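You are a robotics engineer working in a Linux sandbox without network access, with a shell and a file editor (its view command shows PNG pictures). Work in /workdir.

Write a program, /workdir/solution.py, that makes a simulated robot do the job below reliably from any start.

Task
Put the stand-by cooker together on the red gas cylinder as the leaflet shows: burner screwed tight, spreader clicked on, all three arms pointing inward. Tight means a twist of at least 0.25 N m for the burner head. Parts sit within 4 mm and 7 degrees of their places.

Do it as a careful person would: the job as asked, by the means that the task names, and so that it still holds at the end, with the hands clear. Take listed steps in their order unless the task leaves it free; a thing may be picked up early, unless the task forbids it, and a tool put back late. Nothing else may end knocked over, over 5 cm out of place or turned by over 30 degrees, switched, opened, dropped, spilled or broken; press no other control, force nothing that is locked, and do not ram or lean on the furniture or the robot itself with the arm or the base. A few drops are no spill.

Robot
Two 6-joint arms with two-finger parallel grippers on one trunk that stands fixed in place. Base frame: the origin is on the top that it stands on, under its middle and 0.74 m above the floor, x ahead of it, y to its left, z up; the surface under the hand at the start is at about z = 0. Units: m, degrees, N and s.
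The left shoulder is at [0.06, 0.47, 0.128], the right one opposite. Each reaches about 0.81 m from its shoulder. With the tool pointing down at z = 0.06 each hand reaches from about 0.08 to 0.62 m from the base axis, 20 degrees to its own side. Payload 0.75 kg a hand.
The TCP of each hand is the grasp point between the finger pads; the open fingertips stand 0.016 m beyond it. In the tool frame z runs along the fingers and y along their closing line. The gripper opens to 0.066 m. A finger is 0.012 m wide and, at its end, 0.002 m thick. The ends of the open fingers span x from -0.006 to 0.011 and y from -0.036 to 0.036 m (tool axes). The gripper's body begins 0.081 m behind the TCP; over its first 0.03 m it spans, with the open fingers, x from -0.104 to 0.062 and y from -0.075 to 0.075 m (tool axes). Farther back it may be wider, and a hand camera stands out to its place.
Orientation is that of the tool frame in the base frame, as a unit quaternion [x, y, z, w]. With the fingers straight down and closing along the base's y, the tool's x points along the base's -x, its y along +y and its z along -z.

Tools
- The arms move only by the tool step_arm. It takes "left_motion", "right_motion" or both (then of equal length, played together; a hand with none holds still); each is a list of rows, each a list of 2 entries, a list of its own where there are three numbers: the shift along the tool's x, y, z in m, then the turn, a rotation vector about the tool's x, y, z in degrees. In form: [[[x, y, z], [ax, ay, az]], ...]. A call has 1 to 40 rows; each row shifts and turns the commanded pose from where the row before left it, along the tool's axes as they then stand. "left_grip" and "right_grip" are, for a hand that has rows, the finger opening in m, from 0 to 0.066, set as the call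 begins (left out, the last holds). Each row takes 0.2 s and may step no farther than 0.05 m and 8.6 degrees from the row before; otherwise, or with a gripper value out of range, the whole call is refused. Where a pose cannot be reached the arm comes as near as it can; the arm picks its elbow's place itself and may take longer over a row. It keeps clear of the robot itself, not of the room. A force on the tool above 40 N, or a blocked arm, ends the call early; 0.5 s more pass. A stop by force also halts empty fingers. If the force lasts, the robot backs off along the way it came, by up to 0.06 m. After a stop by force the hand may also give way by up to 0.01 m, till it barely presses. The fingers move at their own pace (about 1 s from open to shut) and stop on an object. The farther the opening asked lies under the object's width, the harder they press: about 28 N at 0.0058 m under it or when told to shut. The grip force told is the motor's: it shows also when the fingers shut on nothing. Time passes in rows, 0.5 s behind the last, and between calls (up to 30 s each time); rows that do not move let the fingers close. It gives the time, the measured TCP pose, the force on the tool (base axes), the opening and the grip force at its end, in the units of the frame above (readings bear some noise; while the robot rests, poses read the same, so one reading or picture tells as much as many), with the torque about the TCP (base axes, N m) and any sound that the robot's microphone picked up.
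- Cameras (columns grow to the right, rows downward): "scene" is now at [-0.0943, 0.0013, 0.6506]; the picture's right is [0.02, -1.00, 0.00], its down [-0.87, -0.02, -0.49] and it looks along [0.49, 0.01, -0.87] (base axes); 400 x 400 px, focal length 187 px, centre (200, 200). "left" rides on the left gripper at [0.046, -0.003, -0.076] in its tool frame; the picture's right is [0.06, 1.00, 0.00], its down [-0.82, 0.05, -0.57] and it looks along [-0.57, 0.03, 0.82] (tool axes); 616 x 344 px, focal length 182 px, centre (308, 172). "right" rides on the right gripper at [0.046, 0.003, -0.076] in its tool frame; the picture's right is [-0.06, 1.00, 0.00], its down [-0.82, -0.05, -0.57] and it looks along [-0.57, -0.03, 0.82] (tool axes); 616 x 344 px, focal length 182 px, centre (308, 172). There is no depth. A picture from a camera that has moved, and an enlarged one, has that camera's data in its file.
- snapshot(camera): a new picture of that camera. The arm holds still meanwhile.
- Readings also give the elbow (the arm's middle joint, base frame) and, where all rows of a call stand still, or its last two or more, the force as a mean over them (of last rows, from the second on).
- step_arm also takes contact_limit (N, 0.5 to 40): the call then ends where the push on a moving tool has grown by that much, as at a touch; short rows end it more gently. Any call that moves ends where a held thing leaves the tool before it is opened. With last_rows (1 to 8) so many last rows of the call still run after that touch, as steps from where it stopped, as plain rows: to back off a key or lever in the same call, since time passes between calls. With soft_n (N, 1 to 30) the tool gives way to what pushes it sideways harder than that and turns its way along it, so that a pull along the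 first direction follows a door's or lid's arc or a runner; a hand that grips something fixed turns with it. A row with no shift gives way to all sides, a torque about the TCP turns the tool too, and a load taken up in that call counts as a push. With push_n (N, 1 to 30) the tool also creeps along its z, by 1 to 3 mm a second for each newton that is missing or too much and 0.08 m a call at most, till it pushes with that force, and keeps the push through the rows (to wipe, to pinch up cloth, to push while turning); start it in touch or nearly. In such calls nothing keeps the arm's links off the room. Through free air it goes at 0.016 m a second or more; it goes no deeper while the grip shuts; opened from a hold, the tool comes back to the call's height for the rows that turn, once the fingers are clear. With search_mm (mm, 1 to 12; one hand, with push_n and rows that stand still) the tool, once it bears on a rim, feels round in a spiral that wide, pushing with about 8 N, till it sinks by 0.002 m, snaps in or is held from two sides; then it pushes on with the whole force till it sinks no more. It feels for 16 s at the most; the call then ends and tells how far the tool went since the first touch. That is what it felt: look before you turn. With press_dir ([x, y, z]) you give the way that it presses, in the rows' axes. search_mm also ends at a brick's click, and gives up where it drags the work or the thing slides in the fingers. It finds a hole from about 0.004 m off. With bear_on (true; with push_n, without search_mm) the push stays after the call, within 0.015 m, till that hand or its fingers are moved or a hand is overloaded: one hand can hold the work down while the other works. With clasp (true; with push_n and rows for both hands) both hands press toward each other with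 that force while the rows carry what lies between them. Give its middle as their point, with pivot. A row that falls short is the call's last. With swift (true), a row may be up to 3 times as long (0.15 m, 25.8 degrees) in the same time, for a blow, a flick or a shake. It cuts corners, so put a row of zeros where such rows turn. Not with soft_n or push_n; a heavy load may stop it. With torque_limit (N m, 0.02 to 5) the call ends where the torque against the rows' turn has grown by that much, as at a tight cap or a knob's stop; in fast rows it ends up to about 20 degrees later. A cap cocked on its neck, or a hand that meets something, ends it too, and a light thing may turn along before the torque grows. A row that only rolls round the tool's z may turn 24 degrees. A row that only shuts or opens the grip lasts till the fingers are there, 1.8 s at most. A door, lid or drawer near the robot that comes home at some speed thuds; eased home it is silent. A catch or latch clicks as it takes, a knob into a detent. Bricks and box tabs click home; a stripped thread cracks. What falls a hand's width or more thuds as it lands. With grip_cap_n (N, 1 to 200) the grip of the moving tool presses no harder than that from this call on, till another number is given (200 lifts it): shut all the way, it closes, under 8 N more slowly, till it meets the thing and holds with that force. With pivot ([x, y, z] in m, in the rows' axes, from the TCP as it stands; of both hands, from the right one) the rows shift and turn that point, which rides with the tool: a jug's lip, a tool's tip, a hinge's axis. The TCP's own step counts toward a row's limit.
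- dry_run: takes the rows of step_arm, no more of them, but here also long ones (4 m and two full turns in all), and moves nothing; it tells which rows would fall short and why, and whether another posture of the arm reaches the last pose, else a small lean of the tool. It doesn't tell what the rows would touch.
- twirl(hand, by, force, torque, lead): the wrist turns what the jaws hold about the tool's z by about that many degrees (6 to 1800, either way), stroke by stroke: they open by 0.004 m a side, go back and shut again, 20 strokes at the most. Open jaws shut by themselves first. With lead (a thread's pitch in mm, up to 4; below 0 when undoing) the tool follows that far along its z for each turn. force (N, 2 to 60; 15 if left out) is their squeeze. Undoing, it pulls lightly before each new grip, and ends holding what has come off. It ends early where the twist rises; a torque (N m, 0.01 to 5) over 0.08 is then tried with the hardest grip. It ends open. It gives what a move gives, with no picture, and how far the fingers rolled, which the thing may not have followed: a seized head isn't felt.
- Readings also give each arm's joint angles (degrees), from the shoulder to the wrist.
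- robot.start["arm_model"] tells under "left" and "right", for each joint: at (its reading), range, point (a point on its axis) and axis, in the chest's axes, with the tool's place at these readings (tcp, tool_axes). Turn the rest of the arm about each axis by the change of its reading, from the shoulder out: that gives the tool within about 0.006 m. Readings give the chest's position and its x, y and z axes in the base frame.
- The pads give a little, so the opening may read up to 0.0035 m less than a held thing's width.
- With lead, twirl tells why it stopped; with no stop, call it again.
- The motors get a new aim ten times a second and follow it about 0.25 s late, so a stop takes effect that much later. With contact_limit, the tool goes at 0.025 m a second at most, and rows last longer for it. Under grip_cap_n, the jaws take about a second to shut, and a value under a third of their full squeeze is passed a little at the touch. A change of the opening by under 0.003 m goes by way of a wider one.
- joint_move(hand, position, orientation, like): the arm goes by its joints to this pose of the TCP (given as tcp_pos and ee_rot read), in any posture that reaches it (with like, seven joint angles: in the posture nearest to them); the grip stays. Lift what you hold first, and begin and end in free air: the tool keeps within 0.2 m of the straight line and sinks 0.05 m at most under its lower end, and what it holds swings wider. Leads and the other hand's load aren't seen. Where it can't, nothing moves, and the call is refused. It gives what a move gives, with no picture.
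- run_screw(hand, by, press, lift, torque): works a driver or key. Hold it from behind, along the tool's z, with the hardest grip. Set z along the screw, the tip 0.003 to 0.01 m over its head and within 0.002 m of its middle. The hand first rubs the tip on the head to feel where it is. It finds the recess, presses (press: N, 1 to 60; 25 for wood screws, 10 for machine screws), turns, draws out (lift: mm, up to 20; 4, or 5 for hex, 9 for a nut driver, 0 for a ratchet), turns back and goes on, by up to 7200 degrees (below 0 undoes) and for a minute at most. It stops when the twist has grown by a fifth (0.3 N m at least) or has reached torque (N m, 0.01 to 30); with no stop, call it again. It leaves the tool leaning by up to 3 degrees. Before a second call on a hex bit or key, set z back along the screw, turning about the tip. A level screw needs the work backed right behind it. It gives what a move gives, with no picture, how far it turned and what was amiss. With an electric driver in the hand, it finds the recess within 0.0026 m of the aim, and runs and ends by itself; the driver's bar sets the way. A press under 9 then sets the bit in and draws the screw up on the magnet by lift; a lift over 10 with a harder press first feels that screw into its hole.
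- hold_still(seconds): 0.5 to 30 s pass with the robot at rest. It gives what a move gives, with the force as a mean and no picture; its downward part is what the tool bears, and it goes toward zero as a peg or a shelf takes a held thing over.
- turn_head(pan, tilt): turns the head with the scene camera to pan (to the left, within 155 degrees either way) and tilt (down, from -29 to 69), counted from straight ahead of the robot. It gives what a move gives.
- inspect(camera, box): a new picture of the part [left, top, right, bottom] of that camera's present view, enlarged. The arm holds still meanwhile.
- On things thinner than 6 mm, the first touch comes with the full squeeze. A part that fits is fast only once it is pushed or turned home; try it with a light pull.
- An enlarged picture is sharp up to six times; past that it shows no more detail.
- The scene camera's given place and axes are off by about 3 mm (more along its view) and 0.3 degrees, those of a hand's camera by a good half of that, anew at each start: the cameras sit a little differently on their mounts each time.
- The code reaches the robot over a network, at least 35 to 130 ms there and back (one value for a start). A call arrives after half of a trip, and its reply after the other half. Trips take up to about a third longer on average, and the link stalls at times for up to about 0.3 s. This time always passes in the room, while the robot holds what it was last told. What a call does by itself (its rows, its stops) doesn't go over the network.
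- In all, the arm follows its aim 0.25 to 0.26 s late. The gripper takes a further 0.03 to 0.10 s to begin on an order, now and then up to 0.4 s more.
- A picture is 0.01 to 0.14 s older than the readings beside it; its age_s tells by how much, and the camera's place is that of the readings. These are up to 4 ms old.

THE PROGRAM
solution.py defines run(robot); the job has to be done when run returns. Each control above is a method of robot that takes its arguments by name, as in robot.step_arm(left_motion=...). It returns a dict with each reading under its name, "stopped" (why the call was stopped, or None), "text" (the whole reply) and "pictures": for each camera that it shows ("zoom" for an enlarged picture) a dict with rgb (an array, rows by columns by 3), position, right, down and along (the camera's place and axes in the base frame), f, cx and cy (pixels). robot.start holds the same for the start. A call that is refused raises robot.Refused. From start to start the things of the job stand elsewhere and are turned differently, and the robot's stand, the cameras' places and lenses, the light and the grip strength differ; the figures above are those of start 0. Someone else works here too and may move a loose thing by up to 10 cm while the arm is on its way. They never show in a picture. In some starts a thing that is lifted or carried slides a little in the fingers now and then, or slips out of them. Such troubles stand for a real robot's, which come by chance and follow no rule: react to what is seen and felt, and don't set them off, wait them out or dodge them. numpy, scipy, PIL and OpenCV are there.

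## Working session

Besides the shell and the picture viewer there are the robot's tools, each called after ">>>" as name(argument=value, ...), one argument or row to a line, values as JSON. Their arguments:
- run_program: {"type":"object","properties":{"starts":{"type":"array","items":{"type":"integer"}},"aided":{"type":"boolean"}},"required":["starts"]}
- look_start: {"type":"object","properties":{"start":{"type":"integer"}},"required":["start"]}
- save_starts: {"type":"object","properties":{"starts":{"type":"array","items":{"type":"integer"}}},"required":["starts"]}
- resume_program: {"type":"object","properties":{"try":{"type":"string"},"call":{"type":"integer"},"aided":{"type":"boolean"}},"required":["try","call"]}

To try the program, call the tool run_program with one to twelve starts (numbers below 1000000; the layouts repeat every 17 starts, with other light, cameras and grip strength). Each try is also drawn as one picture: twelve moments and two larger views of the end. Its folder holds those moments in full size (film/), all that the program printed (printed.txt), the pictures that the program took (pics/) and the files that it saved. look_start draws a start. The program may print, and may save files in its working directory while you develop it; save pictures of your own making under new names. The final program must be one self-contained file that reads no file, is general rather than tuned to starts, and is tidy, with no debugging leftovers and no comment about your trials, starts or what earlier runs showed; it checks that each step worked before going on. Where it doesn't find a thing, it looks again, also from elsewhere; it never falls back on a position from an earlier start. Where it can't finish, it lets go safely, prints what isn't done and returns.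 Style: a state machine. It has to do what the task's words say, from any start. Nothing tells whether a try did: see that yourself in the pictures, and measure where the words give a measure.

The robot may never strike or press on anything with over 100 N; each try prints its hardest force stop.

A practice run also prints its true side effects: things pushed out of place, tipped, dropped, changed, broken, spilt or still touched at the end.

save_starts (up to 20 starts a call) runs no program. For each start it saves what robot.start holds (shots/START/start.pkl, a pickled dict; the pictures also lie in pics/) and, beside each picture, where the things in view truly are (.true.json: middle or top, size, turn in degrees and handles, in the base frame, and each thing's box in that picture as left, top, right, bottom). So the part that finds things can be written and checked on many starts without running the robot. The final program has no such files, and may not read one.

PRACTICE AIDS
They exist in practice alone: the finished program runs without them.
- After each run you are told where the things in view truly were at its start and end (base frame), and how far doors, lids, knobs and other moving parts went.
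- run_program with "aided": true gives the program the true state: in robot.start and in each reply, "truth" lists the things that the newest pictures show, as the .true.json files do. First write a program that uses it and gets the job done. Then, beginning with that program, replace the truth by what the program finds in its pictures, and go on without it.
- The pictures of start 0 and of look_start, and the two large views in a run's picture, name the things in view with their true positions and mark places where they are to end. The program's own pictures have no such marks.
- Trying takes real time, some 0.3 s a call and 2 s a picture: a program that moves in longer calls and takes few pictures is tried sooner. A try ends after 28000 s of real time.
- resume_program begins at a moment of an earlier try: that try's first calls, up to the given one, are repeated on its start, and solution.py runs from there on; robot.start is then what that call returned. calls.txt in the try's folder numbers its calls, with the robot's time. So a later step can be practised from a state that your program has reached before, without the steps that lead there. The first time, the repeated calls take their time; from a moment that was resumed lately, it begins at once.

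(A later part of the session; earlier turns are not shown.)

```bash
cd /workdir/dev; cat p60_hand.py p70_plan.py
```

```text
# ---------------------------------------------------------------------------- the hands

class Setback(Exception):
    """A step did not go as it should; remedy names the state that deals with it."""

    remedy = 'recover'


def zoom_box(pixels, size, margin=6):
    """The part of a picture, of the picture's proportions, that takes in these pixels."""
    low, high = np.clip(pixels.min(0) - margin, 0, size), np.clip(pixels.max(0) + margin, 0, size)
    span = size * np.clip(((high - low) / size).max(), 1 / 6, 1)
    corner = np.clip((low + high - span) / 2, 0, size - span)
    return [int(round(v)) for v in (*corner, *(corner + span))]


class HeadCamera:
    """The camera on the pole."""

    def __init__(self, robot):
        self.robot, self.body, self.whole = robot, Body(Shape(), np.eye(4)), None

    def face(self, pan, tilt):
        self.robot.turn_head(pan=pan, tilt=tilt)
        self.body.place(np.eye(4))
        picture = self.robot.snapshot(camera='scene')['pictures']['scene']
        self.whole = View(picture, self.body, camera_pose(picture))

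    def correct(self, thing):
        """Shifts the camera along its view, with a thing that it has found, till that stands on the table."""
        along = self.whole.camera[:3, 2]
        change = pose(-along * thing.T[2, 3] / along[2])
        self.body.place(change @ self.body.T)
        thing.place(change @ thing.T)

    def view(self, points):
        box = zoom_box(self.whole.project(points), self.whole.size)
        picture = self.robot.inspect(camera='scene', box=box)['pictures']['zoom']
        return View(picture, self.body, camera_pose(picture))


class Hand:
    """One arm with its gripper and camera.  Poses are true ones; joint angles are as they are read."""

    TRIM_DOUBT = np.array([1.5, 1.0, 1.0, 2.5, 2.0, 3.5, 1.0, 1.0, 2.0, 8.0, 8.0, 1.5])
    PARK = np.array([5.0, -37, 102, 0, 114, 5])
    STRETCHED = 24  # the least bend of the elbow
    STUCK = 0.06  # a joint isn't asked to move by fewer degrees
    LAGS = np.array([[-0.1, -1.7, -0.75, -0.25, -0.3, -0.2], [0.2, -0.4, 0.3, 0.25, 0.3, 0.2]])  # aim less reading, going down and up
    LAG_DOUBT = np.array([0.3, 1.0, 0.7, 0.5, 0.5, 0.4])

    def __init__(self, robot, name):
        self.robot, self.name, self.reply = robot, name, robot.start
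        self.linkage = Linkage(robot.start['arm_model'][name], robot.start['chest position'])
        self.trim = np.zeros(12)  # joint offsets (degrees), shifts of tool and base (mm)
        self.lags = self.LAGS.copy()
        self.aim, self.adrift, self.parked, self.snapped = self.reading, True, False, False
        self.picture = robot.start['pictures'][name]
        self.mount = self.read_mount = inv(self.reading) @ camera_pose(self.picture)
        self.body = Body(None, self.pose)

    def value(self, key):
        return self.reply[f'{self.name}_{key}']

    @property
    def reading(self):
        return pose(self.value('tcp_pos'), Rotation.from_quat(self.value('ee_rot')).as_rotvec())

    @property
    def joints(self):
        return self.linkage.inverse(self.reading)

    @property
    def pose(self):
        return self.pose_at(self.joints)

    @property
    def twist(self):
        """The torque with which the wrist turns what it holds."""
        return -np.dot(self.value('moment'), self.pose[:3, 2])

    def pose_at(self, q, trim=None):
        trim = self.trim if trim is None else trim
        return pose(trim[9:] * MM) @ self.linkage.forward(q + trim[:6]) @ pose(trim[6:9] * MM)

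    def joints_for(self, T):
        return self.linkage.inverse(pose(-self.trim[9:] * MM) @ T @ pose(-self.trim[6:9] * MM)) - self.trim[:6]

    def joints_near(self, T):
        """Joint angles for a tool pose; if that lies too far out, the tool leans about its TCP till it is in reach."""
        axis = unit(np.cross(T[:3, 2], T[:3, 3] - self.linkage.shoulder))
        q = self.joints_for(np.array([about(T[:3, 3], pose(rotvec=axis * a * DEG)) @ T for a in np.arange(0, 25, 0.5)]))
        return q[np.argmax(np.minimum(q[:, 2], self.STRETCHED))]

    def balls_at(self, q, balls):
        """Where the forearm and some balls that ride on the tool are, for rows of joint angles."""
        elbow, wrist, T = self.linkage.links(q + self.trim[:6])
        riders = (balls[:, :3] + self.trim[6:9] * MM) @ np.swapaxes(T[..., :3, :3], -1, -2) + T[..., None, :3, 3]
        forearm = wrist[..., None, :] + np.linspace(0.12, 1, 7)[:, None] * (elbow - wrist)[..., None, :]
        centres = np.concatenate([riders, forearm], -2) + self.trim[9:] * MM
        radii = np.broadcast_to(np.r_[balls[:, 3], np.full(7, 0.036)][:, None], centres.shape[:-1] + (1,))
        return np.concatenate([centres, radii], -1)

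    # ---- seeing

    def view(self, points=None):
        """A new picture, enlarged round the points if some are given."""
        if points is None:
            picture = self.robot.snapshot(camera=self.name)['pictures'][self.name]
        else:
            whole = View(self.picture, self.body, self.mount)
            box = zoom_box(whole.project(points), whole.size)
            picture = self.robot.inspect(camera=self.name, box=box)['pictures']['zoom']
        self.body.shape = make_fingers(self.value('width'))
        return View(picture, self.body, self.mount)

    def calibrate(self, looks, body):
        """Learns how the hand truly stands from (view, joint angles) pairs that show a body and the open fingers.

        Gives the worst miss (mm) that remains."""
        fingers = Body(self.body.shape, np.eye(4), (2, 0.1))
        for view, _ in looks:
            view.carrier, view.mount = Body(None, np.eye(4)), self.read_mount
        fit([(view, fingers) for view, _ in looks], spreads=(3, 2, 1.5, 1, 0.5, 0.3))
        self.mount = inv(fingers.T) @ self.read_mount
        fixes, centre, self.trim = [], apply(body.T, body.shape.middle), 0 * self.trim

        def misses(trim, pairs):
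            errors = [self.pose_at(q, trim) @ inv(T) for q, T in pairs]
            return np.ravel([np.r_[(apply(E, centre) - centre) / MM, rotvec(E) / DEG / 0.3] for E in errors])

        def solve(pairs):
            trim = least_squares(lambda t: np.r_[t / self.TRIM_DOUBT, misses(t, pairs)], self.trim).x
            return np.abs(misses(trim, pairs)).max(), trim

        for view, q in looks:
            view.carrier, view.mount = Body(fingers.shape, self.pose_at(q), (10, 4)), self.mount
            if orient(view, body, [view.carrier]) > 0.45:
                fixes.append((q, view.carrier.T))
                self.trim = solve(fixes)[1]
        miss, trim = solve(fixes) if len(fixes) > 2 else (np.inf, 0 * self.trim)
        if miss > 3 and len(fixes) > 3:
            miss, trim = min(map(solve, itertools.combinations(fixes, 3)), key=lambda result: result[0])
        self.trim = trim
        self.body.T = self.pose
        return miss

    # ---- moving

    def call(self, control, **arguments):
        self.reply = getattr(self.robot, control)(**arguments)
        self.body.T = self.pose
        self.snapped |= bool(re.search('heard.*(snap|click)', self.reply['text']))
        return self.reply['stopped']

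    def play(self, aims, grip=None, **options):
        """Commands these poses, a row each; tells why the arm stopped early, if it did."""
        rows = []
        for T in aims:
            count = int(max(np.array(gap(self.aim, T)) / (0.048, 8.4))) + 1
            for k in range(count):
                D = inv(self.aim) @ between(self.aim, T, 1 / (count - k))
                rows.append([D[:3, 3].tolist(), (rotvec(D) / DEG).tolist()])
                self.aim = self.aim @ pose(D[:3, 3], rotvec(D))
        if grip is not None:
            options[f'{self.name}_grip'] = grip
        for first in range(0, len(rows), 40):
            stopped = self.call('step_arm', **{f'{self.name}_motion': rows[first:first + 40]}, **options)
            if stopped or 'push_n' in options:
                self.aim, self.adrift = self.led(self.joints) if stopped else self.reading, True
                return stopped
        return None

    def rest(self, rows=3, **options):
        return self.play([self.aim] * rows, **options)

    def grip(self, width):
        self.rest(1, grip=width)
        return self.value('width')

    def resync(self):
        """Sets the commanded pose outright, as it isn't known exactly after a touch."""
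        self.call('joint_move', hand=self.name, position=self.aim[:3, 3].tolist(), like=list(self.value('joint angles')),
                  orientation=Rotation.from_matrix(self.aim[:3, :3]).as_quat().tolist())
        self.adrift = False

    def load(self, q):
        """By how much each joint's lag is to be scaled: the shoulder's grows with the reach."""
        reach = np.linalg.norm((self.linkage.links(q)[1] - self.linkage.shoulder)[:2])
        return np.array([1, max(reach / 0.4, 0.3), 1, 1, 1, 1])

    def led(self, q, way=0):
        """The aim that takes the joints to some angles, each coming down (-1), up (1) or from either side."""
        return self.linkage.forward(q + self.load(q) * (self.lags.mean(0) + way * (self.lags[1] - self.lags[0]) / 2))

    def glide(self, route, stride, pause=1, learn=False, **options):
        """Moves evenly along joint waypoints, leading each joint by the lag that its friction causes."""
        before = self.joints
        route = np.array([before, *route])
        fine = np.vstack([before, *(np.linspace(a, b, 21)[1:] for a, b in zip(route, route[1:]))])
        tools = self.linkage.forward(fine)
        turned = Rotation.from_matrix(np.swapaxes(tools[:-1, :3, :3], 1, 2) @ tools[1:, :3, :3]).magnitude() / DEG
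        shifted = np.linalg.norm(np.diff(tools[:, :3, 3], axis=0), axis=1)
        effort = np.r_[0, np.cumsum(np.maximum(shifted / stride, turned / 7.0) + 1e-9)]
        count = int(np.ceil(effort[-1])) + 1
        paces = np.cumsum(np.r_[0.5, np.ones(count - 2), 0.5]) * effort[-1] / (count - 1)
        aims, stuck, way = [], before, np.zeros(6)
        for q in np.array([np.interp(paces, effort, column) for column in fine.T]).T:
            moves = np.abs(q - stuck) > self.STUCK
            way, stuck = np.where(moves, np.sign(q - stuck), way), np.where(moves, q, stuck)
            aims.append(self.led(q, way))
        self.parked = False
        stopped = self.play(aims + aims[-1:] * pause, **options)
        if learn and not stopped:
            after, goal = self.joints, route[-1]
            for j in np.nonzero(way)[0]:
                side, moved = int(way[j] > 0), abs(after[j] - before[j]) > 0.05
                change = goal[j] - after[j] if moved else way[j] * np.clip(abs(goal[j] - after[j]), 0.12, 0.4)
                self.lags[side, j] += 0.5 * change
            self.lags = np.clip(self.lags, self.LAGS - self.LAG_DOUBT, self.LAGS + self.LAG_DOUBT)
        return stopped

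    def follow(self, route, stride=0.035, pause=3, **options):
        stopped = self.glide(route, stride, pause, learn=True, **options)
        if stopped:
            raise Setback(f'the {self.name} hand was stopped: {stopped}')

    def trace(self, poses):
        """Joint waypoints through some poses, as far as the joints' limits allow."""
        q = np.unwrap([self.joints, *map(self.joints_near, poses)], period=360, axis=0)[1:]
        return np.clip(q, *(self.linkage.limits + [3, -3]).T)

    def straight(self, T):
        return self.trace([between(self.pose, T, share) for share in (0.25, 0.5, 0.75, 1)])

    def line(self, T, stride=0.008):
        self.follow(self.straight(T), stride)
        if gap(self.pose, T)[0] > 0.014:
            raise Setback(f'the {self.name} hand is held up')

    def slopes(self, point):
        """How far a degree of each joint moves a point of the tool."""
        q = self.joints
        return (self.pose_at(q + 0.1 * np.eye(6)) - self.pose_at(q))[:, :3] @ np.r_[point, 1] / 0.1

    def centre(self, point, target, within, tries=6):
        """Brings a point of the tool over a target, mostly by the joints that stick the least."""
        for _ in range(tries):
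            miss = target - apply(self.pose, point)
            level = abs(miss[2]) < 1.5 * MM
            if level and np.linalg.norm(miss[:2]) < within:
                return
            ease, axes = ([1, 0, 0.1, 0.8, 1.5, 0], 2) if level else ([1, 0.5, 0.1, 0.8, 1.5, 0], 3)
            change = ease * (np.linalg.pinv(self.slopes(point).T[:axes] * ease, 0.02) @ miss[:axes])
            self.follow([self.joints + change], 0.004, pause=2)

    def dip(self, point, depth):
        """Lowers a point of the tool by the shoulder alone, so that no other joint breaks loose."""
        first = self.linkage.inverse(self.aim)
        last = first.copy()
        last[1] = self.joints[1] - depth / self.slopes(point)[1, 2] + self.lags[1, 1] * self.load(first)[1]
        stopped = self.play(self.linkage.forward(np.vstack([np.linspace(first, last, 6)[1:], last, last])))
        if stopped:
            raise Setback(f'the {self.name} hand was stopped: {stopped}')


# ---------------------------------------------------------------------------- finding a way

class Room:
    """What a hand has to keep clear of: bodies, and a floor that stands for all low things."""

    FAR, FLOOR = 0.05, 0.045

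    def __init__(self, bodies, floor=FLOOR):
        self.floor = floor
        self.blocks = [(body.world @ T, *sizes) for body in bodies for T, *sizes in body.shape.blocks]

    def clearance(self, balls):
        """The least distance to anything, for each set of balls."""
        flat = balls.reshape(-1, 4)
        least = np.minimum(flat[:, 2] - self.floor, self.FAR + flat[:, 3])
        x, y = np.ascontiguousarray(flat[:, :2].T)
        for T, half, r, wall in self.blocks:
            reach = np.abs(T[:2, :3]) @ (half + [r, r, 0]) + self.FAR + 0.036
            near = np.nonzero((np.abs(x - T[0, 3]) < reach[0]) & (np.abs(y - T[1, 3]) < reach[1]))[0]
            a, b, c = (np.abs(apply(inv(T), flat[near, :3])) - half).T
            side = np.hypot(np.maximum(a, 0), np.maximum(b, 0)) + np.minimum(np.maximum(a, b), 0) - r
            side = np.maximum(side, -side - wall)
            distance = np.hypot(np.maximum(side, 0), np.maximum(c, 0)) + np.minimum(np.maximum(side, c), 0)
            least[near] = np.minimum(least[near], distance)
        return (least - flat[:, 3]).reshape(balls.shape[:-1]).min(-1)


def strain(q):
    """How ill a posture suits fine work: 0 for a good one, infinite past the joints' limits."""
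    shoulder, elbow, roll, pitch, spin = (q[..., j] for j in range(1, 6))
    excess = [(65 - elbow) / 18, (pitch - 112) / 8, (35 - pitch) / 10, (np.abs(roll) - 65) / 25, (np.abs(spin) - 150) / 15]
    allowed = ((elbow > Hand.STRETCHED) & (elbow < 150) & (shoulder > -75) & (shoulder < 85) & (pitch > 12) & (pitch < 123)
               & (np.abs(roll) < 125) & (np.abs(spin) < 171))
    return np.where(allowed, (np.maximum(excess, 0) ** 2).sum(0), np.inf)


def crowding(clearance, wanted=0.016):
    """The cost of working so near to other things."""
    return np.where(clearance > 2.5 * MM, (np.maximum(wanted - clearance, 0) / 0.006) ** 2, np.inf)


def stooping(balls):
    """The cost of bringing more than the fingers down among the low things, for each set of balls."""
    height = np.where(balls[..., 3] > 0, balls[..., 2] - balls[..., 3], np.inf).min(-1)
    return np.minimum(crowding(height - Room.FLOOR), 30 + crowding(height - 0.008))


def find_route(start, goal, clearance, margin=0.02):
    """Joint waypoints from start to goal that keep a margin, or as much of it as the ends allow."""
    weights = np.array([8, 8, 6, 3, 3, 1.5]) * MM  # about how far a degree moves the hand

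    def length(a, b):
        return np.linalg.norm((a - b) * weights, axis=-1)

    ends = clearance(np.array([start, goal]))

    def free(a, b):
        q = np.linspace(a, b, int(length(a, b) / 0.015) + 2)
        needed = np.minimum(np.minimum(ends[0] + 0.15 * length(q, start), ends[1] + 0.15 * length(q, goal)) - 3 * MM, margin)
        return (clearance(q) >= needed).all()

    if free(start, goal):
        return [goal]
    dice = np.random.default_rng(0)
    for spread in (0.5, 1.0, 1.5, 2.0):
        shares = np.clip(dice.uniform(-0.3, 1.3, (160, 1)), 0, 1)
        vias = start + shares * (goal - start) + spread * (dice.normal(size=(160, 6)) * [8, 10, 12, 8, 12, 10] - [0, 14, 0, 0, 0, 0])
        vias = vias[np.isfinite(strain(vias))]
        vias = vias[clearance(vias) > margin]
        firsts = [v for v in vias[np.argsort(length(vias, start))[:40]] if free(start, v)]
        lasts = [v for v in vias[np.argsort(length(vias, goal))[:40]] if free(v, goal)]
        pairs = sorted(itertools.product(firsts, lasts), key=lambda p: length(start, p[0]) + length(*p) + length(p[1], goal))
        for a, b in pairs[:60]:
            if free(a, b):
                return [a, b, goal]
    raise Setback('no free way was found')


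def looking(point, distance, yaw, lean):
    """A tool pose whose camera has a point at this distance, in the clear beyond the fingertips."""
    return pose(point) @ downward(yaw, lean) @ shift(0.24 * distance - 0.046, 0, 0.076 - distance)
```

```bash
cd /workdir/dev; cat p80_scene.py
```

```text
# ---------------------------------------------------------------------------- the things of the job

RELAY = 25  # the cost of laying a part down on its way, to take it anew


def spun(T, step, span=360):
    return [turn('z', a) @ T for a in range(0, span, step)]


def around(reach, step, rise=0.0):
    """Shifts across the table, and up and down by a rise."""
    return grid((reach, step), (reach, step), (rise, 2 * step))


class Thing(Body):
    """Something to be found.

    rests are the poses in which it may stand or lie at the origin; sway (degrees) and heave (mm) tell how
    far it may seem to be off them.  It is sought in steps of step over the region (middle, half sides);
    the likeness sure will do if there is no better one, and one that is higher by lead ends the search."""

    name, make, rests, sway, heave, step = '', None, [np.eye(4)], (0.3, 0.3, 3), 0, 0.005
    region, sure, lead = ((0.35, 0.08), (0.34, 0.45)), 0.5, 0.0
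    strayed = False  # whether it has been lost from a hand or from its place

    def __init__(self, T=np.eye(4), parent=None):
        super().__init__(type(self).make(), T, parent=parent)
        self.known = False

    @property
    def located(self):
        """Whether it is known where this is, or what it sits on; a thing in a hand doesn't count."""
        return getattr(self.chain[-1], 'known', False)

    @property
    def in_the_way(self):
        """Whether to keep clear of it: a big thing that has been lost may well be about where it was."""
        return self.located or isinstance(self.chain[-1], (Cylinder, Holder)) and self.chain[-1].strayed

    @property
    def resting(self):
        """The pose to be expected, without the lean and height that a hand's errors lend it."""
        top = apply(self.T, [0, 0, 0.14])
        return shift(*top[:2]) @ turn('z', heading(self.T[:3, 0]))

    @property
    def stances(self):
        """The poses that a close look has to try."""
        return [self.resting]

    def rests_near(self, T):
        """Its rests, with their middles over that of a pose."""
        middle = self.shape.middle
        return [pose((apply(T, middle) - apply(R, middle)) * [1, 1, 0]) @ R for R in self.rests]

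    def credit(self, view, T):
        """How well a view agrees with a pose in what the outline doesn't tell."""
        return 1.0


class Leaflet(Thing):
    name, make, sway, step, region = 'leaflet', make_leaflet, (0.2, 0.3, 2), 0.01, ((0.54, 0.08), (0.17, 0.3))
    sure = 0.58
    rests = [turn('z', a) for a in range(-15, 16, 3)]


class Tray(Thing):
    name, make, sway, step, region = 'tray', make_tray, (0.2, 0.2, 2), 0.008, ((0.39, 0.53), (0.15, 0.2))
    rests = [turn('z', a) for a in range(-12, 13, 3)]


class Cylinder(Thing):
    name, make, heave, sure = 'cylinder', make_cylinder, 4, 0.54

    @property
    def rests(self):
        return spun(turn('z', heading(self.T[:3, 0]) - 60), 5, 120)


class Socket(Thing):
    name, make, sure = 'socket', make_socket, 0.56


class Holder(Thing):
    name, make, rests, sure = 'arm holder', make_holder, spun(np.eye(4), 8), 0.58


class Part(Thing):
    """Something to be mounted.

    grasps are (cost, tool pose) pairs, which may be turned by any of spins; those that cost RELAY or
    more serve only to lay it elsewhere.  The fingers come opened to opening, read within widths when they hold, and
    let go by opening to parting.
    entry, release and seat are the heights of its foot over the cylinder's bottom where it meets what
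    takes it, where it is let go and where it ends; play (mm, degrees) is how loosely it sits there."""

    spins, lifts, step, lead = spun(np.eye(4), 10), (0.06,), 0.004, 0.1
    grasps, opening, widths, parting = [], 0.066, (0, 0), 0.066
    entry, release, seat, play = 0, 0, 0, (0.3, 0.5)
    tall = 0.0  # how much farther than usual it reaches up between the fingers
    slide = 0.012  # how far it can slide in the fingers
    aside = 0.0  # how far it has to be held aside for the cylinder to be seen
    crown = 0.0  # the height of the top on which it can be pressed home
    pressed = False  # whether that has been tried since it was set on

    @property
    def stances(self):
        return [self.T, *self.rests_near(self.T)]

    @property
    def poised(self):
        """Its pose; if it sits loosely on something, the upright one in the middle of its play."""
        if self.parent is None:
            return self.T
        return self.parent.world @ pose(self.T[:3, 3]) @ turn('z', heading(self.T[:3, 0]))

    def settled(self, T):
        """The rest that it falls into when it is let go at a pose."""
        rests = np.concatenate(np.array(self.rests_near(T))[:, None] @ np.array(self.spins))
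        return rests[np.argmax((rests[:, :3, :3] * T[:3, :3]).sum((1, 2)))]

    def backed(self, tools, share=1.0):
        """Tool poses drawn back along the fingers till these are clear of the part, or by a share of that."""
        tools, way = tools.copy(), tools[..., :3, 2]
        tools[..., :3, 3] -= share * way * (0.05 + self.tall * way[..., 2:] ** 4)
        return tools


class Shield(Part):
    name, make, sway, sure = 'wind shield', make_shield, (1, 1, 0), 0.48
    grasps = [((lean / 20) ** 2, shift(-0.055, 0, 0.028) @ downward(90, lean) @ shift(z=-0.008)) for lean in range(-30, 31, 10)]
    opening, widths, parting, aside = 0.026, (0.0008, 0.006), 0.018, 0.09
    entry, release, seat, play = 0.178, 0.160, 0.158, ((1, 1, 0.3), 0.5)


class Head(Part):
    name, make, sway, sure = 'burner head', make_head, (5, 5, 0), 0.47
    rests = [shift(z=0.002), shift(z=0.063) @ turn('y', 180)]
    rests += [T for tilt in (66, 78, 90) for T in spun(shift(z=0.025) @ turn('y', tilt) @ shift(z=-0.037), 12)]
    rests += [turn('z', a) @ shift(z=0.001) @ turn('y', 165) @ shift(z=-0.063) @ turn('z', a) for a in range(0, 360, 30)]
    widths, pitch = (0.046, 0.054), 0.0015
    entry, release, seat, play = 0.178, 0.167, 0.160, ((0.3, 0.3, 1.5), 0.5)

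    @staticmethod
    def grasp(lean):
        return shift(z=0.047) @ downward(0, lean) @ shift(z=-0.005)

    @property
    def grasps(self):
        grasps = [(((lean - 15) / 25) ** 2 if abs(lean) < 75 else RELAY, self.grasp(lean)) for lean in range(-110, 111, 10)]
        return grasps + [(RELAY, self.grasp(135)), (2 * RELAY, self.grasp(165))]


class Spreader(Part):
    name, make, sway, sure, step = 'flame spreader', make_spreader, (8, 8, 0), 0.55, 0.003
    rests = [shift(z=0.004), shift(z=0.014) @ turn('y', 180)]
    grasps = [((lean / 20) ** 2, shift(z=0.009) @ downward(0, lean) @ shift(-0.002, 0, -0.0115 - abs(lean) * 0.08 * MM))
              for lean in range(-30, 31, 10)]
    # Upside down: by a corner of the fingertips, to be turned over; from above, to be moved to where that can be done.
    grasps += [(cost, shift(z=0.0086) @ downward(0, lean) @ shift(x * MM, 0, -0.0165))
               for cost, lean, x in ((RELAY, 135, 2.2), (3 * RELAY, 180, -2.8))]
    opening, widths, parting = 0.058, (0.034, 0.046), 0.056
    entry, release, seat, crown = 0.2235, 0.2165, 0.2165, 0.0116

    def credit(self, view, T):
        """Only its underside has a dark hole in the middle."""
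        under = apply(inv(T), view.camera[:3, 3])[2] < 0
        face = apply(T, grid((0.012, MM), (0.012, MM), (0, 1)) + self.crown * UP * (not under))
        light = cv2.GaussianBlur(sample(view.rgb, view.project(face)).mean(-1).reshape(25, 25), (0, 0), 1.2) + 5
        holed = (light / cv2.morphologyEx(light, cv2.MORPH_CLOSE, np.ones((13, 13))))[7:-7, 7:-7].min() < 0.65
        return 1.0 if holed == under else 0.6


class Arm(Part):
    name, make, sway, sure = 'pot support arm', make_arm, (1.5, 1.5, 3), 0.55
    rests = [T for side in (-90, 90) for T in spun(shift(z=0.004) @ turn('x', side) @ shift(z=-0.07), 8)]
    spins, lifts, tall, slide = [np.eye(4)], (0.012, 0.03, 0.06), 0.028, 0.045
    # By its flat sides; by its edges, clear of its bar; by the fingertips if it lies.  The camera keeps its foot in sight.
    grasps = [((height - 60) / 12 + (lean / 45) ** 2, shift(z=height * MM) @ downward(0, lean))
              for height in (60, 66, 72) for lean in (0, 10, 20, 30, 40)]
    grasps += [(1 + (lean / 45) ** 2, shift(z=height * MM) @ downward(yaw, lean) @ shift(7 * MM)) for yaw in (-90, 90)
               for height, lean in ((71, 35), (70, 42), (76, 42), (70, 50), (77, 50), (70, 57))]
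    grasps += [(4, shift(z=0.054) @ downward(yaw, lean) @ shift(z=-0.013)) for yaw in (-90, 90) for lean in (58, 64, 70)]
    grasps += [(RELAY, shift(z=height * MM) @ downward(yaw, lean) @ shift(z=-0.013)) for yaw in (-90, 90)
               for height in (40, 62, 84) for lean in (-115, -90, -65, 65, 90, 115)]
    opening, widths, parting = 0.021, (0.005, 0.0115), 0.017
    entry, release, seat, play, crown = 0.158, 0.137, 0.128, (0.4, 1), 0.115


SOCKETS = [turn('z', 120 * k) @ shift(0.075) @ turn('z', 180) for k in range(3)]
SLOTS = [shift(0, y, 0.015) @ turn('y', 1) for y in (-0.055, 0, 0.055)]


class Turned(Setback):
    """A part lies otherwise than it seemed from afar."""

    remedy = 'choose'


class Laid(Setback):
    """A part had to be laid down on its way."""

    remedy = 'survey'


class Lost(Setback):
    """A thing is not where it was."""

    def __init__(self, thing):
        super().__init__(f'the {thing.name} is not where it was')
        self.thing = thing


class Scene:
    """Where the things are, and the looks that tell."""

    TILES = [np.array(list(itertools.product((0.03, 0.62), ys, (0, 0.05)))) for ys in ((0.04, 0.5), (-0.33, 0.14))]

    def __init__(self):
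        self.stand = Body(make_stand(), np.eye(4))
        self.leaflet, self.tray, self.cylinder, self.holder = Leaflet(), Tray(), Cylinder(), Holder()
        self.shield, self.head, self.spreader = Shield(), Head(), Spreader()
        self.arms = [Arm(parent=self.holder).expect(T, Arm.play) for T in SLOTS]
        self.sockets = [Socket(T, self.cylinder) for T in SOCKETS]
        self.parts = [self.shield, self.head, self.spreader, *self.arms]
        self.things = [self.leaflet, self.cylinder, self.holder, *self.parts, *self.sockets, self.tray]
        self.mounted, self.tight, self.clicked = [], False, False

    def arm_at(self, base, T):
        return next((arm for arm in self.arms if arm.parent is base and np.linalg.norm((arm.T - T)[:2, 3]) < 0.02), None)

    def socket_at(self, place):
        return min(self.sockets, key=lambda socket: gap(socket.T, place))

    def place_of(self, part):
        """The place on the cylinder that a part has."""
        return self.socket_at(part.T).T if part in self.arms else np.eye(4)

    def lose(self, thing):
        """Notes that it is no longer known where a thing is."""
        thing.place(thing.world, None)
        thing.known, thing.strayed = False, True
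        self.mounted = [part for part in self.mounted if part is not thing]

    def family(self, thing):
        """A thing and what sits on it."""
        return [other for other in self.things if thing in other.chain]

    def others(self, thing=None):
        """The known things that are neither this one, nor on it, nor in a hand."""
        return [other for other in self.things if thing not in other.chain and other.located]

    def room(self, without=None, floor=Room.FLOOR):
        return Room([self.stand, *(thing for thing in self.things if thing.in_the_way and without not in thing.chain)], floor)

    def cast(self, view, without=()):
        """The bodies that may hide something in a view."""
        return [view.carrier, *(thing for thing in self.others() + self.held if thing not in without)]

    def whole(self, thing, members=None):
        """The shape of a thing together with what sits on it, or of some of these, in the thing's frame."""
        shape = Shape(thing.shape.hue)
        for member in members or self.family(thing):
            shape.add(member.shape, inv(thing.world) @ member.world)
        return shape

    def spot(self, thing, camera, views):
        """Seeks a thing where it last was, then all over the table in some views; tells whether it is found."""
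        shape, others, room = self.whole(thing), [camera.body, *self.others(thing)], self.room(thing, floor=-1)
        doubt, found = ((4, 4, thing.heave), thing.sway), []

        def free(places):
            return room.clearance((np.pad(places[:, :2], ((0, 0), (0, 2))) + [0, 0, 0.015, 0])[:, None]) > 0.012

        def matches(view, poses, shifts, step):
            results = sweep(view, shape, poses, shifts, step, doubt, others, level=True)
            return [(likeness * thing.credit(view, guess.T) * min(1.0, view.bared(guess, others) / 0.6), guess)
                    for likeness, guess in results if free(apply(guess.T, [shape.middle]))[0]]

        def guesses():
            if thing.known:
                yield thing.world
            (x, y), (a, b) = thing.region
            places = grid((a, thing.step), (b, thing.step), (0, 1)) + [x, y, 0]
            for view in views:
                results = matches(view, thing.rests, places[free(places)], thing.step)
                middles = np.array([apply(guess.T, shape.middle) for _, guess in results])
                for k in leaders([likeness - 0.55 * thing.sure for likeness, _ in results] or [0], middles, 0.02, 2):
                    yield results[k][1].T

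        for T in guesses():
            view = camera.view(margin(apply(T, shape.corners), 0.015))
            found += matches(view, thing.rests_near(T), around(0.02, thing.step / 2), thing.step / 2)
            if best(found)[0] > thing.sure + thing.lead:
                break
        likeness, guess = best(found)
        if likeness > thing.sure:
            thing.place(guess.T, None)
            thing.known = True
        return likeness > thing.sure

    def recall(self, part, camera):
        """Seeks a strayed part in the holder and on the cylinder; tells whether it is found."""
        berths = [(self.cylinder, np.eye(4))]
        if part in self.arms:
            berths = [(self.holder, T @ shift(z=-part.seat)) for T in SLOTS] + [(self.cylinder, T) for T in SOCKETS]
        for base, place in berths:
            if base.known and not self.arm_at(base, place):
                part.place(base.world @ place @ shift(z=part.seat), base)
                view = camera.view(margin(apply(part.world, part.shape.corners), 0.02))
                if self.fathom(view, part, place) > part.sure:
                    return True
        self.lose(part)
        return False

    def sight(self, hand, thing, reach=0.02):
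        """Finds a thing again with a hand's camera, near where it was."""
        view = hand.view(margin(apply(thing.world, thing.shape.corners), reach))
        results = sweep(view, self.whole(thing), thing.stances, around(reach, 0.002, 0.008), 0.002,
                        (3, thing.sway), self.cast(view, self.family(thing)), 8)
        likeness, guess = best((likeness * thing.credit(view, guess.T) - min(angle(guess.T[:3, 2], thing.T[:3, 2]), 25) / 600, guess)
                               for likeness, guess in results)
        if likeness < 0.45:
            raise Lost(thing)
        thing.place(guess.T)
        if thing is self.cylinder:
            self.swivel(view)

    def swivel(self, view):
        """Finds out from its sockets whether the cylinder has been turned."""
        cylinder, riders = self.cylinder, self.sockets + [arm for arm in self.arms if arm.parent is self.cylinder]
        shape, others = self.whole(cylinder, riders), self.cast(view, riders)
        poses = [cylinder.T @ turn('z', a) for a in range(-24, 25)]
        likeness, guess = best(sweep(view, shape, poses, around(MM, MM), 1.5 * MM, (0.7, (0.1, 0.1, 1)), others, 3))
        if likeness > max(Socket.sure, view.match(Body(shape, cylinder.T), others) + 0.15):
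            cylinder.place(guess.T)

    @property
    def held(self):
        return [thing for thing in self.things if thing.parent not in (None, *self.things)]

    def refine(self, views, doubts, spreads=(1.2, 0.8, 0.5, 0.3)):
        """Fits things, with what sits on them, to views from one place; gives each one's best match."""
        members = [member for thing in doubts for member in self.family(thing)]
        others = self.cast(views[0])
        for thing, doubt in doubts.items():
            thing.expect(thing.T, doubt)
        fit([(view, member) for view in views for member in members], others, spreads, trust=0.15)
        for thing in doubts:
            thing.expect(thing.T)
        return {member: max(view.match(member, others, 25) for view in views) for member in members}

    def seek(self, view, thing, frame, doubt, *searches):
        """Finds a thing that may have shifted, and gives its likeness.

        Each search (poses, shifts, wariness) tries a frame on the thing at some poses and shifts.
        A new pose has to fit better than the old one; the more wary, the better for each mm and degree."""
        shape, others = Shape(thing.shape.hue).add(thing.shape, inv(frame)), self.cast(view, self.family(thing))
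        stayed = Body(shape, thing.world @ frame, doubt)
        fit([(view, stayed)], others, (1, 0.7, 0.5, 0.3), trust=0.15)
        options = [(view.likeness(stayed, others), 0.0, stayed)]
        for poses, shifts, wariness in searches:
            options += [(likeness, 0.08 + wariness * np.dot(gap(stayed.T, body.T), (1 / MM, 1)), body)
                        for likeness, body in sweep(view, shape, poses, shifts, MM, doubt, others, 4)]
        likeness, _, found = max(options, key=lambda option: option[0] - option[1])
        thing.place(found.T @ inv(frame))
        return likeness

    def gauge(self, view, part, grasp):
        """Finds how a part sits in the fingers, where it may have swung, and slid down or, less likely, across."""
        tool = part.world @ grasp
        across = unit(np.cross(tool[:3, 1], UP))
        down = np.cross(tool[:3, 1], across)
        slides, shifts = ((grid((reach, MM), (part.slide / 2 + 0.004, MM)) + [0, part.slide / 2 - 0.004]) @ [across, down]
                          for reach in (0, 0.008))
        poses = [tool @ turn('y', a) for a in range(-24, 25, 2)]
        return self.seek(view, part, grasp, ((1.5, 0.4, 1.5), (0.7, 2, 0.7)), (poses, slides, 0.001), (poses, shifts, 0.005))

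    def fathom(self, view, part, place):
        """Finds how deep a part sits in its place."""
        depth = (part.entry - part.seat) / 2
        middle = part.parent.world @ place @ shift(z=part.seat + depth)
        return self.seek(view, part, np.eye(4), (1, 1), ([middle], grid((0.002, MM), (0.002, MM), (depth + 0.002, MM)), 0))

    def hoisted(self, view, height):
        """Whether the holder has come up with an arm that was raised by some height."""
        holder, start = self.holder, self.holder.T
        shifts = grid((0.004, MM), (0.004, MM), (height / 2, MM))
        likeness = self.seek(view, holder, np.eye(4), (1.5, 1.5), ([shift(z=height / 2) @ start], shifts, 0))
        rise = holder.T[2, 3] - start[2, 3]
        holder.place(start)
        return likeness > 0.5 and rise > 6 * MM

    def sheathed(self, view, arm):
        """Whether an arm's foot is hidden, as it is inside a socket."""
        eye = apply(inv(arm.world), view.camera[:3, 3])
        pixels = view.project(apply(arm.world, unit(eye * [1, 1, 0]) * 3 * MM + np.outer([2, 3, 4, 5], UP) * MM))
        return not view.holds(pixels).all() or sample(view.tint(GREY_HUE), pixels).mean() < 0.5

    def seated(self, part, loose):
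        """Whether a part on the cylinder sits as it should, or, if it may be loose, as it should when just let go."""
        off = inv(self.place_of(part)) @ part.T
        highest = (part.release if loose and part is self.head else part.seat) + 4.5 * MM
        upright = np.linalg.norm(off[:2, 3]) < 3 * MM and angle(off[:3, 2], UP) < 6
        return upright and off[2, 3] < highest and (part is not self.spreader or self.clicked)

    def mount(self, part):
        part.expect(self.place_of(part) @ shift(z=part.T[2, 3] if part is self.head else part.seat), part.play)
        if part not in self.mounted:
            self.mounted.append(part)


def margin(points, width):
    """Points that take in some others with a margin."""
    return np.vstack([points[::5] + width * way for way in (*np.eye(3), *-np.eye(3))])


def best(results):
    return max(results, key=lambda result: result[0], default=(0.0, None))
```

```bash
cd /workdir/dev; cat p90_moves.py
```

```text
# ---------------------------------------------------------------------------- choosing grasps and postures

Move = namedtuple('Move', 'hand part spin grasp place')  # with no place, the part is to be laid down
HOVER = 0.025  # how far over its place a carried part halts


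class Planner:
    """Chooses the hand, grasp and posture for each step."""

    def __init__(self, scene, hands):
        self.scene, self.hands = scene, hands
        self.shunned = []  # tool poses at which something went wrong

    def cost(self, hand, tools, weights, room, width, slack=0.0):
        """The cost of passing through some tool poses, for many choices of each."""
        q = hand.joints_for(np.stack(tools, -3))
        cost = (strain(q) * weights).sum(-1)
        fine = np.isfinite(cost)
        if fine.any():
            balls = hand.balls_at(q[fine], hand_balls(width))
            cost[fine] += np.maximum(crowding(room.clearance(balls) + slack), stooping(balls)).max(-1)
        for bad in self.shunned:
            away, across = tools[0][..., :2, 3] - bad[:2, 3], np.cross(tools[0][..., :3, 1], bad[:3, 1])
            cost += 2 * np.exp(-dot(away, away) / 0.06 ** 2 - dot(across, across) / 0.25)
        return cost

    def taking(self, hand, part, tools, room):
        stops = [tools, part.backed(tools, 0.5), part.backed(tools), shift(z=part.lifts[-1]) @ tools]
        return self.cost(hand, stops, [0.5, 0.1, 0.1, 0.2], room, part.opening)

    def placing(self, hand, part, tools, room, slack=0.0):
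        """tools are the poses that would hold the part at the height of the cylinder's bottom."""
        entry, low, over = (shift(z=z) @ tools for z in (part.entry, part.release - MM, part.entry + HOVER))
        return self.cost(hand, [entry, low, over, part.backed(low)], [0.8, 0.2, 0.1, 0.1], room, part.parting, slack)

    def places(self, part):
        """Where on the cylinder a part may go."""
        if not isinstance(part, Arm):
            return np.array(part.spins)
        return np.array([T for T in SOCKETS if not self.scene.arm_at(self.scene.cylinder, T)])

    def moves(self, part, T):
        """(cost, move) pairs for mounting a part that stands or lies at T."""
        room, options = self.scene.room(part, floor=-0.01), []
        costs, grasps = (np.array(column) for column in zip(*part.grasps))
        spins, places = np.array(part.spins), self.places(part)
        for hand in self.hands:
            takes = self.taking(hand, part, T @ spins @ grasps[:, None], room)
            puts = self.placing(hand, part, self.scene.cylinder.resting @ places @ grasps[:, None], room)
            for cost, grasp, take, put in zip(costs, grasps, takes, puts):
                move = Move(hand, part, spins[take.argmin()], grasp, places[put.argmin()])
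                options.append((take.min() + max(cost, RELAY), move._replace(place=None)))
                if cost < RELAY:
                    options.append((take.min() + cost + put.min(), move))
        return options

    def move(self, part):
        return cheapest(self.moves(part, part.world), f'no hand can take the {part.name}')

    def onward(self, move):
        """The move with the best place for the part as it now sits in the hand, or with none."""
        if move.place is None:
            return move
        places = self.places(move.part)
        tools = self.scene.cylinder.resting @ places @ inv(move.part.T)
        costs = self.placing(move.hand, move.part, tools, self.scene.room(), slack=4 * MM)
        if isinstance(move.part, Arm):
            costs += 1000 * np.array([gap(T, move.place)[0] for T in places])
        return move._replace(place=places[costs.argmin()] if np.isfinite(costs.min()) else None)

    def pressing(self, part):
        """The move whose grasp sets the shut fingertips on the top of a part that sits on the cylinder."""
        leans = np.repeat([0, 10, 20, 30], 24)
        grasps = np.array([shift(z=part.crown) @ downward(15 * k, lean) @ shift(-0.003, 0, -0.0165) for k, lean in enumerate(leans)])
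        tools, room, place = part.poised @ grasps, self.scene.room(part), self.scene.place_of(part)
        options = [(cost, Move(hand, part, np.eye(4), grasp, place)) for hand in self.hands for cost, grasp in
                   zip(self.cost(hand, [tools, part.backed(tools)], [1, 0.1], room, 0.02, 6 * MM) + (leans / 15) ** 2, grasps)]
        return cheapest(options, f'no hand can press the {part.name} home')

    def lookout(self, move):
        """A posture near its place from which the held part leaves the cylinder in sight."""
        hand, part = move[:2]
        C, over = self.scene.cylinder.resting, shift(z=part.entry + HOVER) @ inv(part.T)
        last = hand.joints_for(C @ move.place @ over)
        if not part.aside:
            return last
        tools = C @ np.array(part.spins) @ shift(part.aside) @ over
        q = hand.joints_for(tools)
        costs = self.cost(hand, [tools], [0.3], self.scene.room(), part.parting) + np.abs(q - last) @ [3, 3, 3, 1, 1, 0.3] / 50
        return cheapest(zip(costs, q), 'the cylinder cannot be seen past the part')

    def laying(self, hand, part):
        """The tool pose from which a held part comes to lie on the free table, the right way up and handy to take."""
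        points = np.vstack([apply(part.T, part.shape.skin), [(0, 0, 0.02)]])
        places = [shift(0.2 + x, 0.05 + y, 0.002) for x, y in grid((0.08, 0.04), (0.2, 0.04))]
        places += [shift(0.2 + x, 0.13 + y, 0.03) for x, y in grid((0.08, 0.04), (0.16, 0.04))]  # for a hand that lies nearly level
        tools, costs = [], []
        for yaw, lean in itertools.product(range(0, 360, 30), range(-55, 76, 10)):
            R = downward(yaw, lean)
            R[:3, 3] = -apply(R @ part.T, part.shape.middle) * [1, 1, 0] - apply(R, points)[:, 2].min() * UP
            rest = part.settled(R @ part.T)
            topple = gap(rest, R @ part.T)[1]
            tools += [place @ R for place in places]
            costs += [(topple / 12) ** 2 if topple < 65 and rest[2, 2] > -0.5 else 150.0] * len(places)
        tools, room = np.array(tools), self.scene.room(floor=-0.02)
        middles = tools @ part.T @ np.r_[part.shape.middle, 1]
        costs += middles[:, 2] / 0.003 + self.cost(hand, [tools, shift(z=0.06) @ tools], [0.5, 0.1], room, part.opening)
        costs += crowding(self.scene.room(floor=-1).clearance(middles[:, None] * [1, 1, 0, 0] + [0, 0, 0.01, 0]) - 0.04, 0.01)
        unlike = leaders(1 / (1 + costs), np.c_[middles[:, :2] / 0.2, tools[:, :3, 1]], 0.5, 30)
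        sequels = [min(4 * RELAY, *(cost for cost, _ in self.moves(part, part.settled(tools[k] @ part.T)))) for k in unlike]
        return cheapest(zip(costs[unlike] + sequels, tools[unlike]), f'there is no room to lay the {part.name} down')

    def arm_move(self):
        """The first move of the cheapest way to fill the sockets; an arm may change hands by way of a socket."""
        scene, sample = self.scene, self.scene.arms[0]
        C = scene.cylinder.resting
        arms = [scene.arm_at(scene.cylinder, T) for T in SOCKETS]
        arms += [arm for arm in scene.arms if arm.located and arm not in arms]
        spots = [C @ T @ shift(z=sample.seat) for T in SOCKETS] + [arm.world for arm in arms[3:]]
        fixed = [scene.stand] + [thing for thing in scene.others() if thing not in scene.arms]
        costs, grasps = (np.array(column) for column in zip(*(pair for pair in sample.grasps if pair[0] < RELAY)))
        queue, order = [(0.0, 0, frozenset(k for k, arm in enumerate(arms) if arm), None)], itertools.count(1)
        held = {k for k, arm in enumerate(arms) if arm and arm.parent is scene.holder}
        ends = {k for k in held if abs(arms[k].T[1, 3]) > 0.02}  # the holder, with no other arm in it, tends to cling to these
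        reached = {}
        while queue and frozenset(range(3)) not in reached:
            so_far, _, taken, first = heapq.heappop(queue)
            if taken in reached:
                continue
            reached[taken] = (so_far - 1000 * sum(k < 3 for k in taken), first)
            for source, hand in itertools.product(taken, self.hands):
                room = Room(fixed + [Body(sample.shape, spots[k]) for k in taken - {source}], -0.003)
                take = costs + self.taking(hand, sample, spots[source] @ grasps, room)
                if taken & ends == taken & held == {source}:
                    take += 6
                for goal in set(range(3)) - taken if np.isfinite(take).any() else ():
                    total = 4 + take + self.placing(hand, sample, C @ SOCKETS[goal] @ grasps, room)
                    move = first or Move(hand, arms[source], np.eye(4), grasps[total.argmin()], SOCKETS[goal])
                    if np.isfinite(total.min()):
                        heapq.heappush(queue, (so_far + total.min(), next(order), taken - {source} | {goal}, move))
        return cheapest(reached.values(), '') or self.move(arms[-1] or sample)

    def stroke(self):
        """The best way to turn the mounted head: a hand, a grasp, and the headings at which a stroke begins and ends."""
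        head, options = self.scene.head, []
        axis, headings = pose(self.scene.cylinder.resting[:3, 3] + head.seat * UP), np.arange(540, -540, -10)
        spins = np.array([turn('z', a) for a in headings])
        for hand, lean in itertools.product(self.hands, (0, 8, 16, 24, 32)):
            grasp = head.grasp(lean)
            tools = axis @ spins @ grasp
            costs = 0.3 * self.cost(hand, [tools, shift(z=0.03) @ tools], [1, 0.01], self.scene.room(head), head.opening)
            q = hand.joints_for(tools)
            for first, count in itertools.product(range(36), range(6, 33, 2)):
                run = slice(first, first + count + 1)
                if np.abs(np.diff(q[run], axis=0)).max() < 25:
                    options.append((costs[run].mean() + lean / 8 + 25 / count, (hand, grasp, headings[run][0], headings[run][-1])))
        return cheapest(options, 'no hand can turn the burner head')

    def views(self, hand, thing, point, distance):
        """Postures from which a hand's camera has a point in sight: (cost, joint angles, direction), the best first."""
        tools = np.array([looking(point, distance, yaw, lean) for yaw in range(0, 360, 15) for lean in (0, 15, 30, 45)])
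        q, eyes = hand.joints_for(tools), (tools @ hand.mount)[:, :3, 3]
        sights = point + np.linspace(0.3, 0.9, 8)[:, None] * (eyes - point)[:, None]
        clear = np.minimum(self.scene.room().clearance(hand.balls_at(q, hand_balls(0.066))) - 0.035,
                           self.scene.room(thing).clearance(np.pad(sights, ((0, 0), (0, 0), (0, 1)))) - 0.01)
        costs = np.where(clear > 0, strain(q), np.inf)
        return [(costs[k], q[k], unit(eyes[k] - point)) for k in np.argsort(costs) if costs[k] < 5]


def cheapest(options, complaint):
    cost, choice = min(options, key=lambda option: option[0], default=(np.inf, None))
    if not np.isfinite(cost):
        raise Setback(complaint)
    return choice
```

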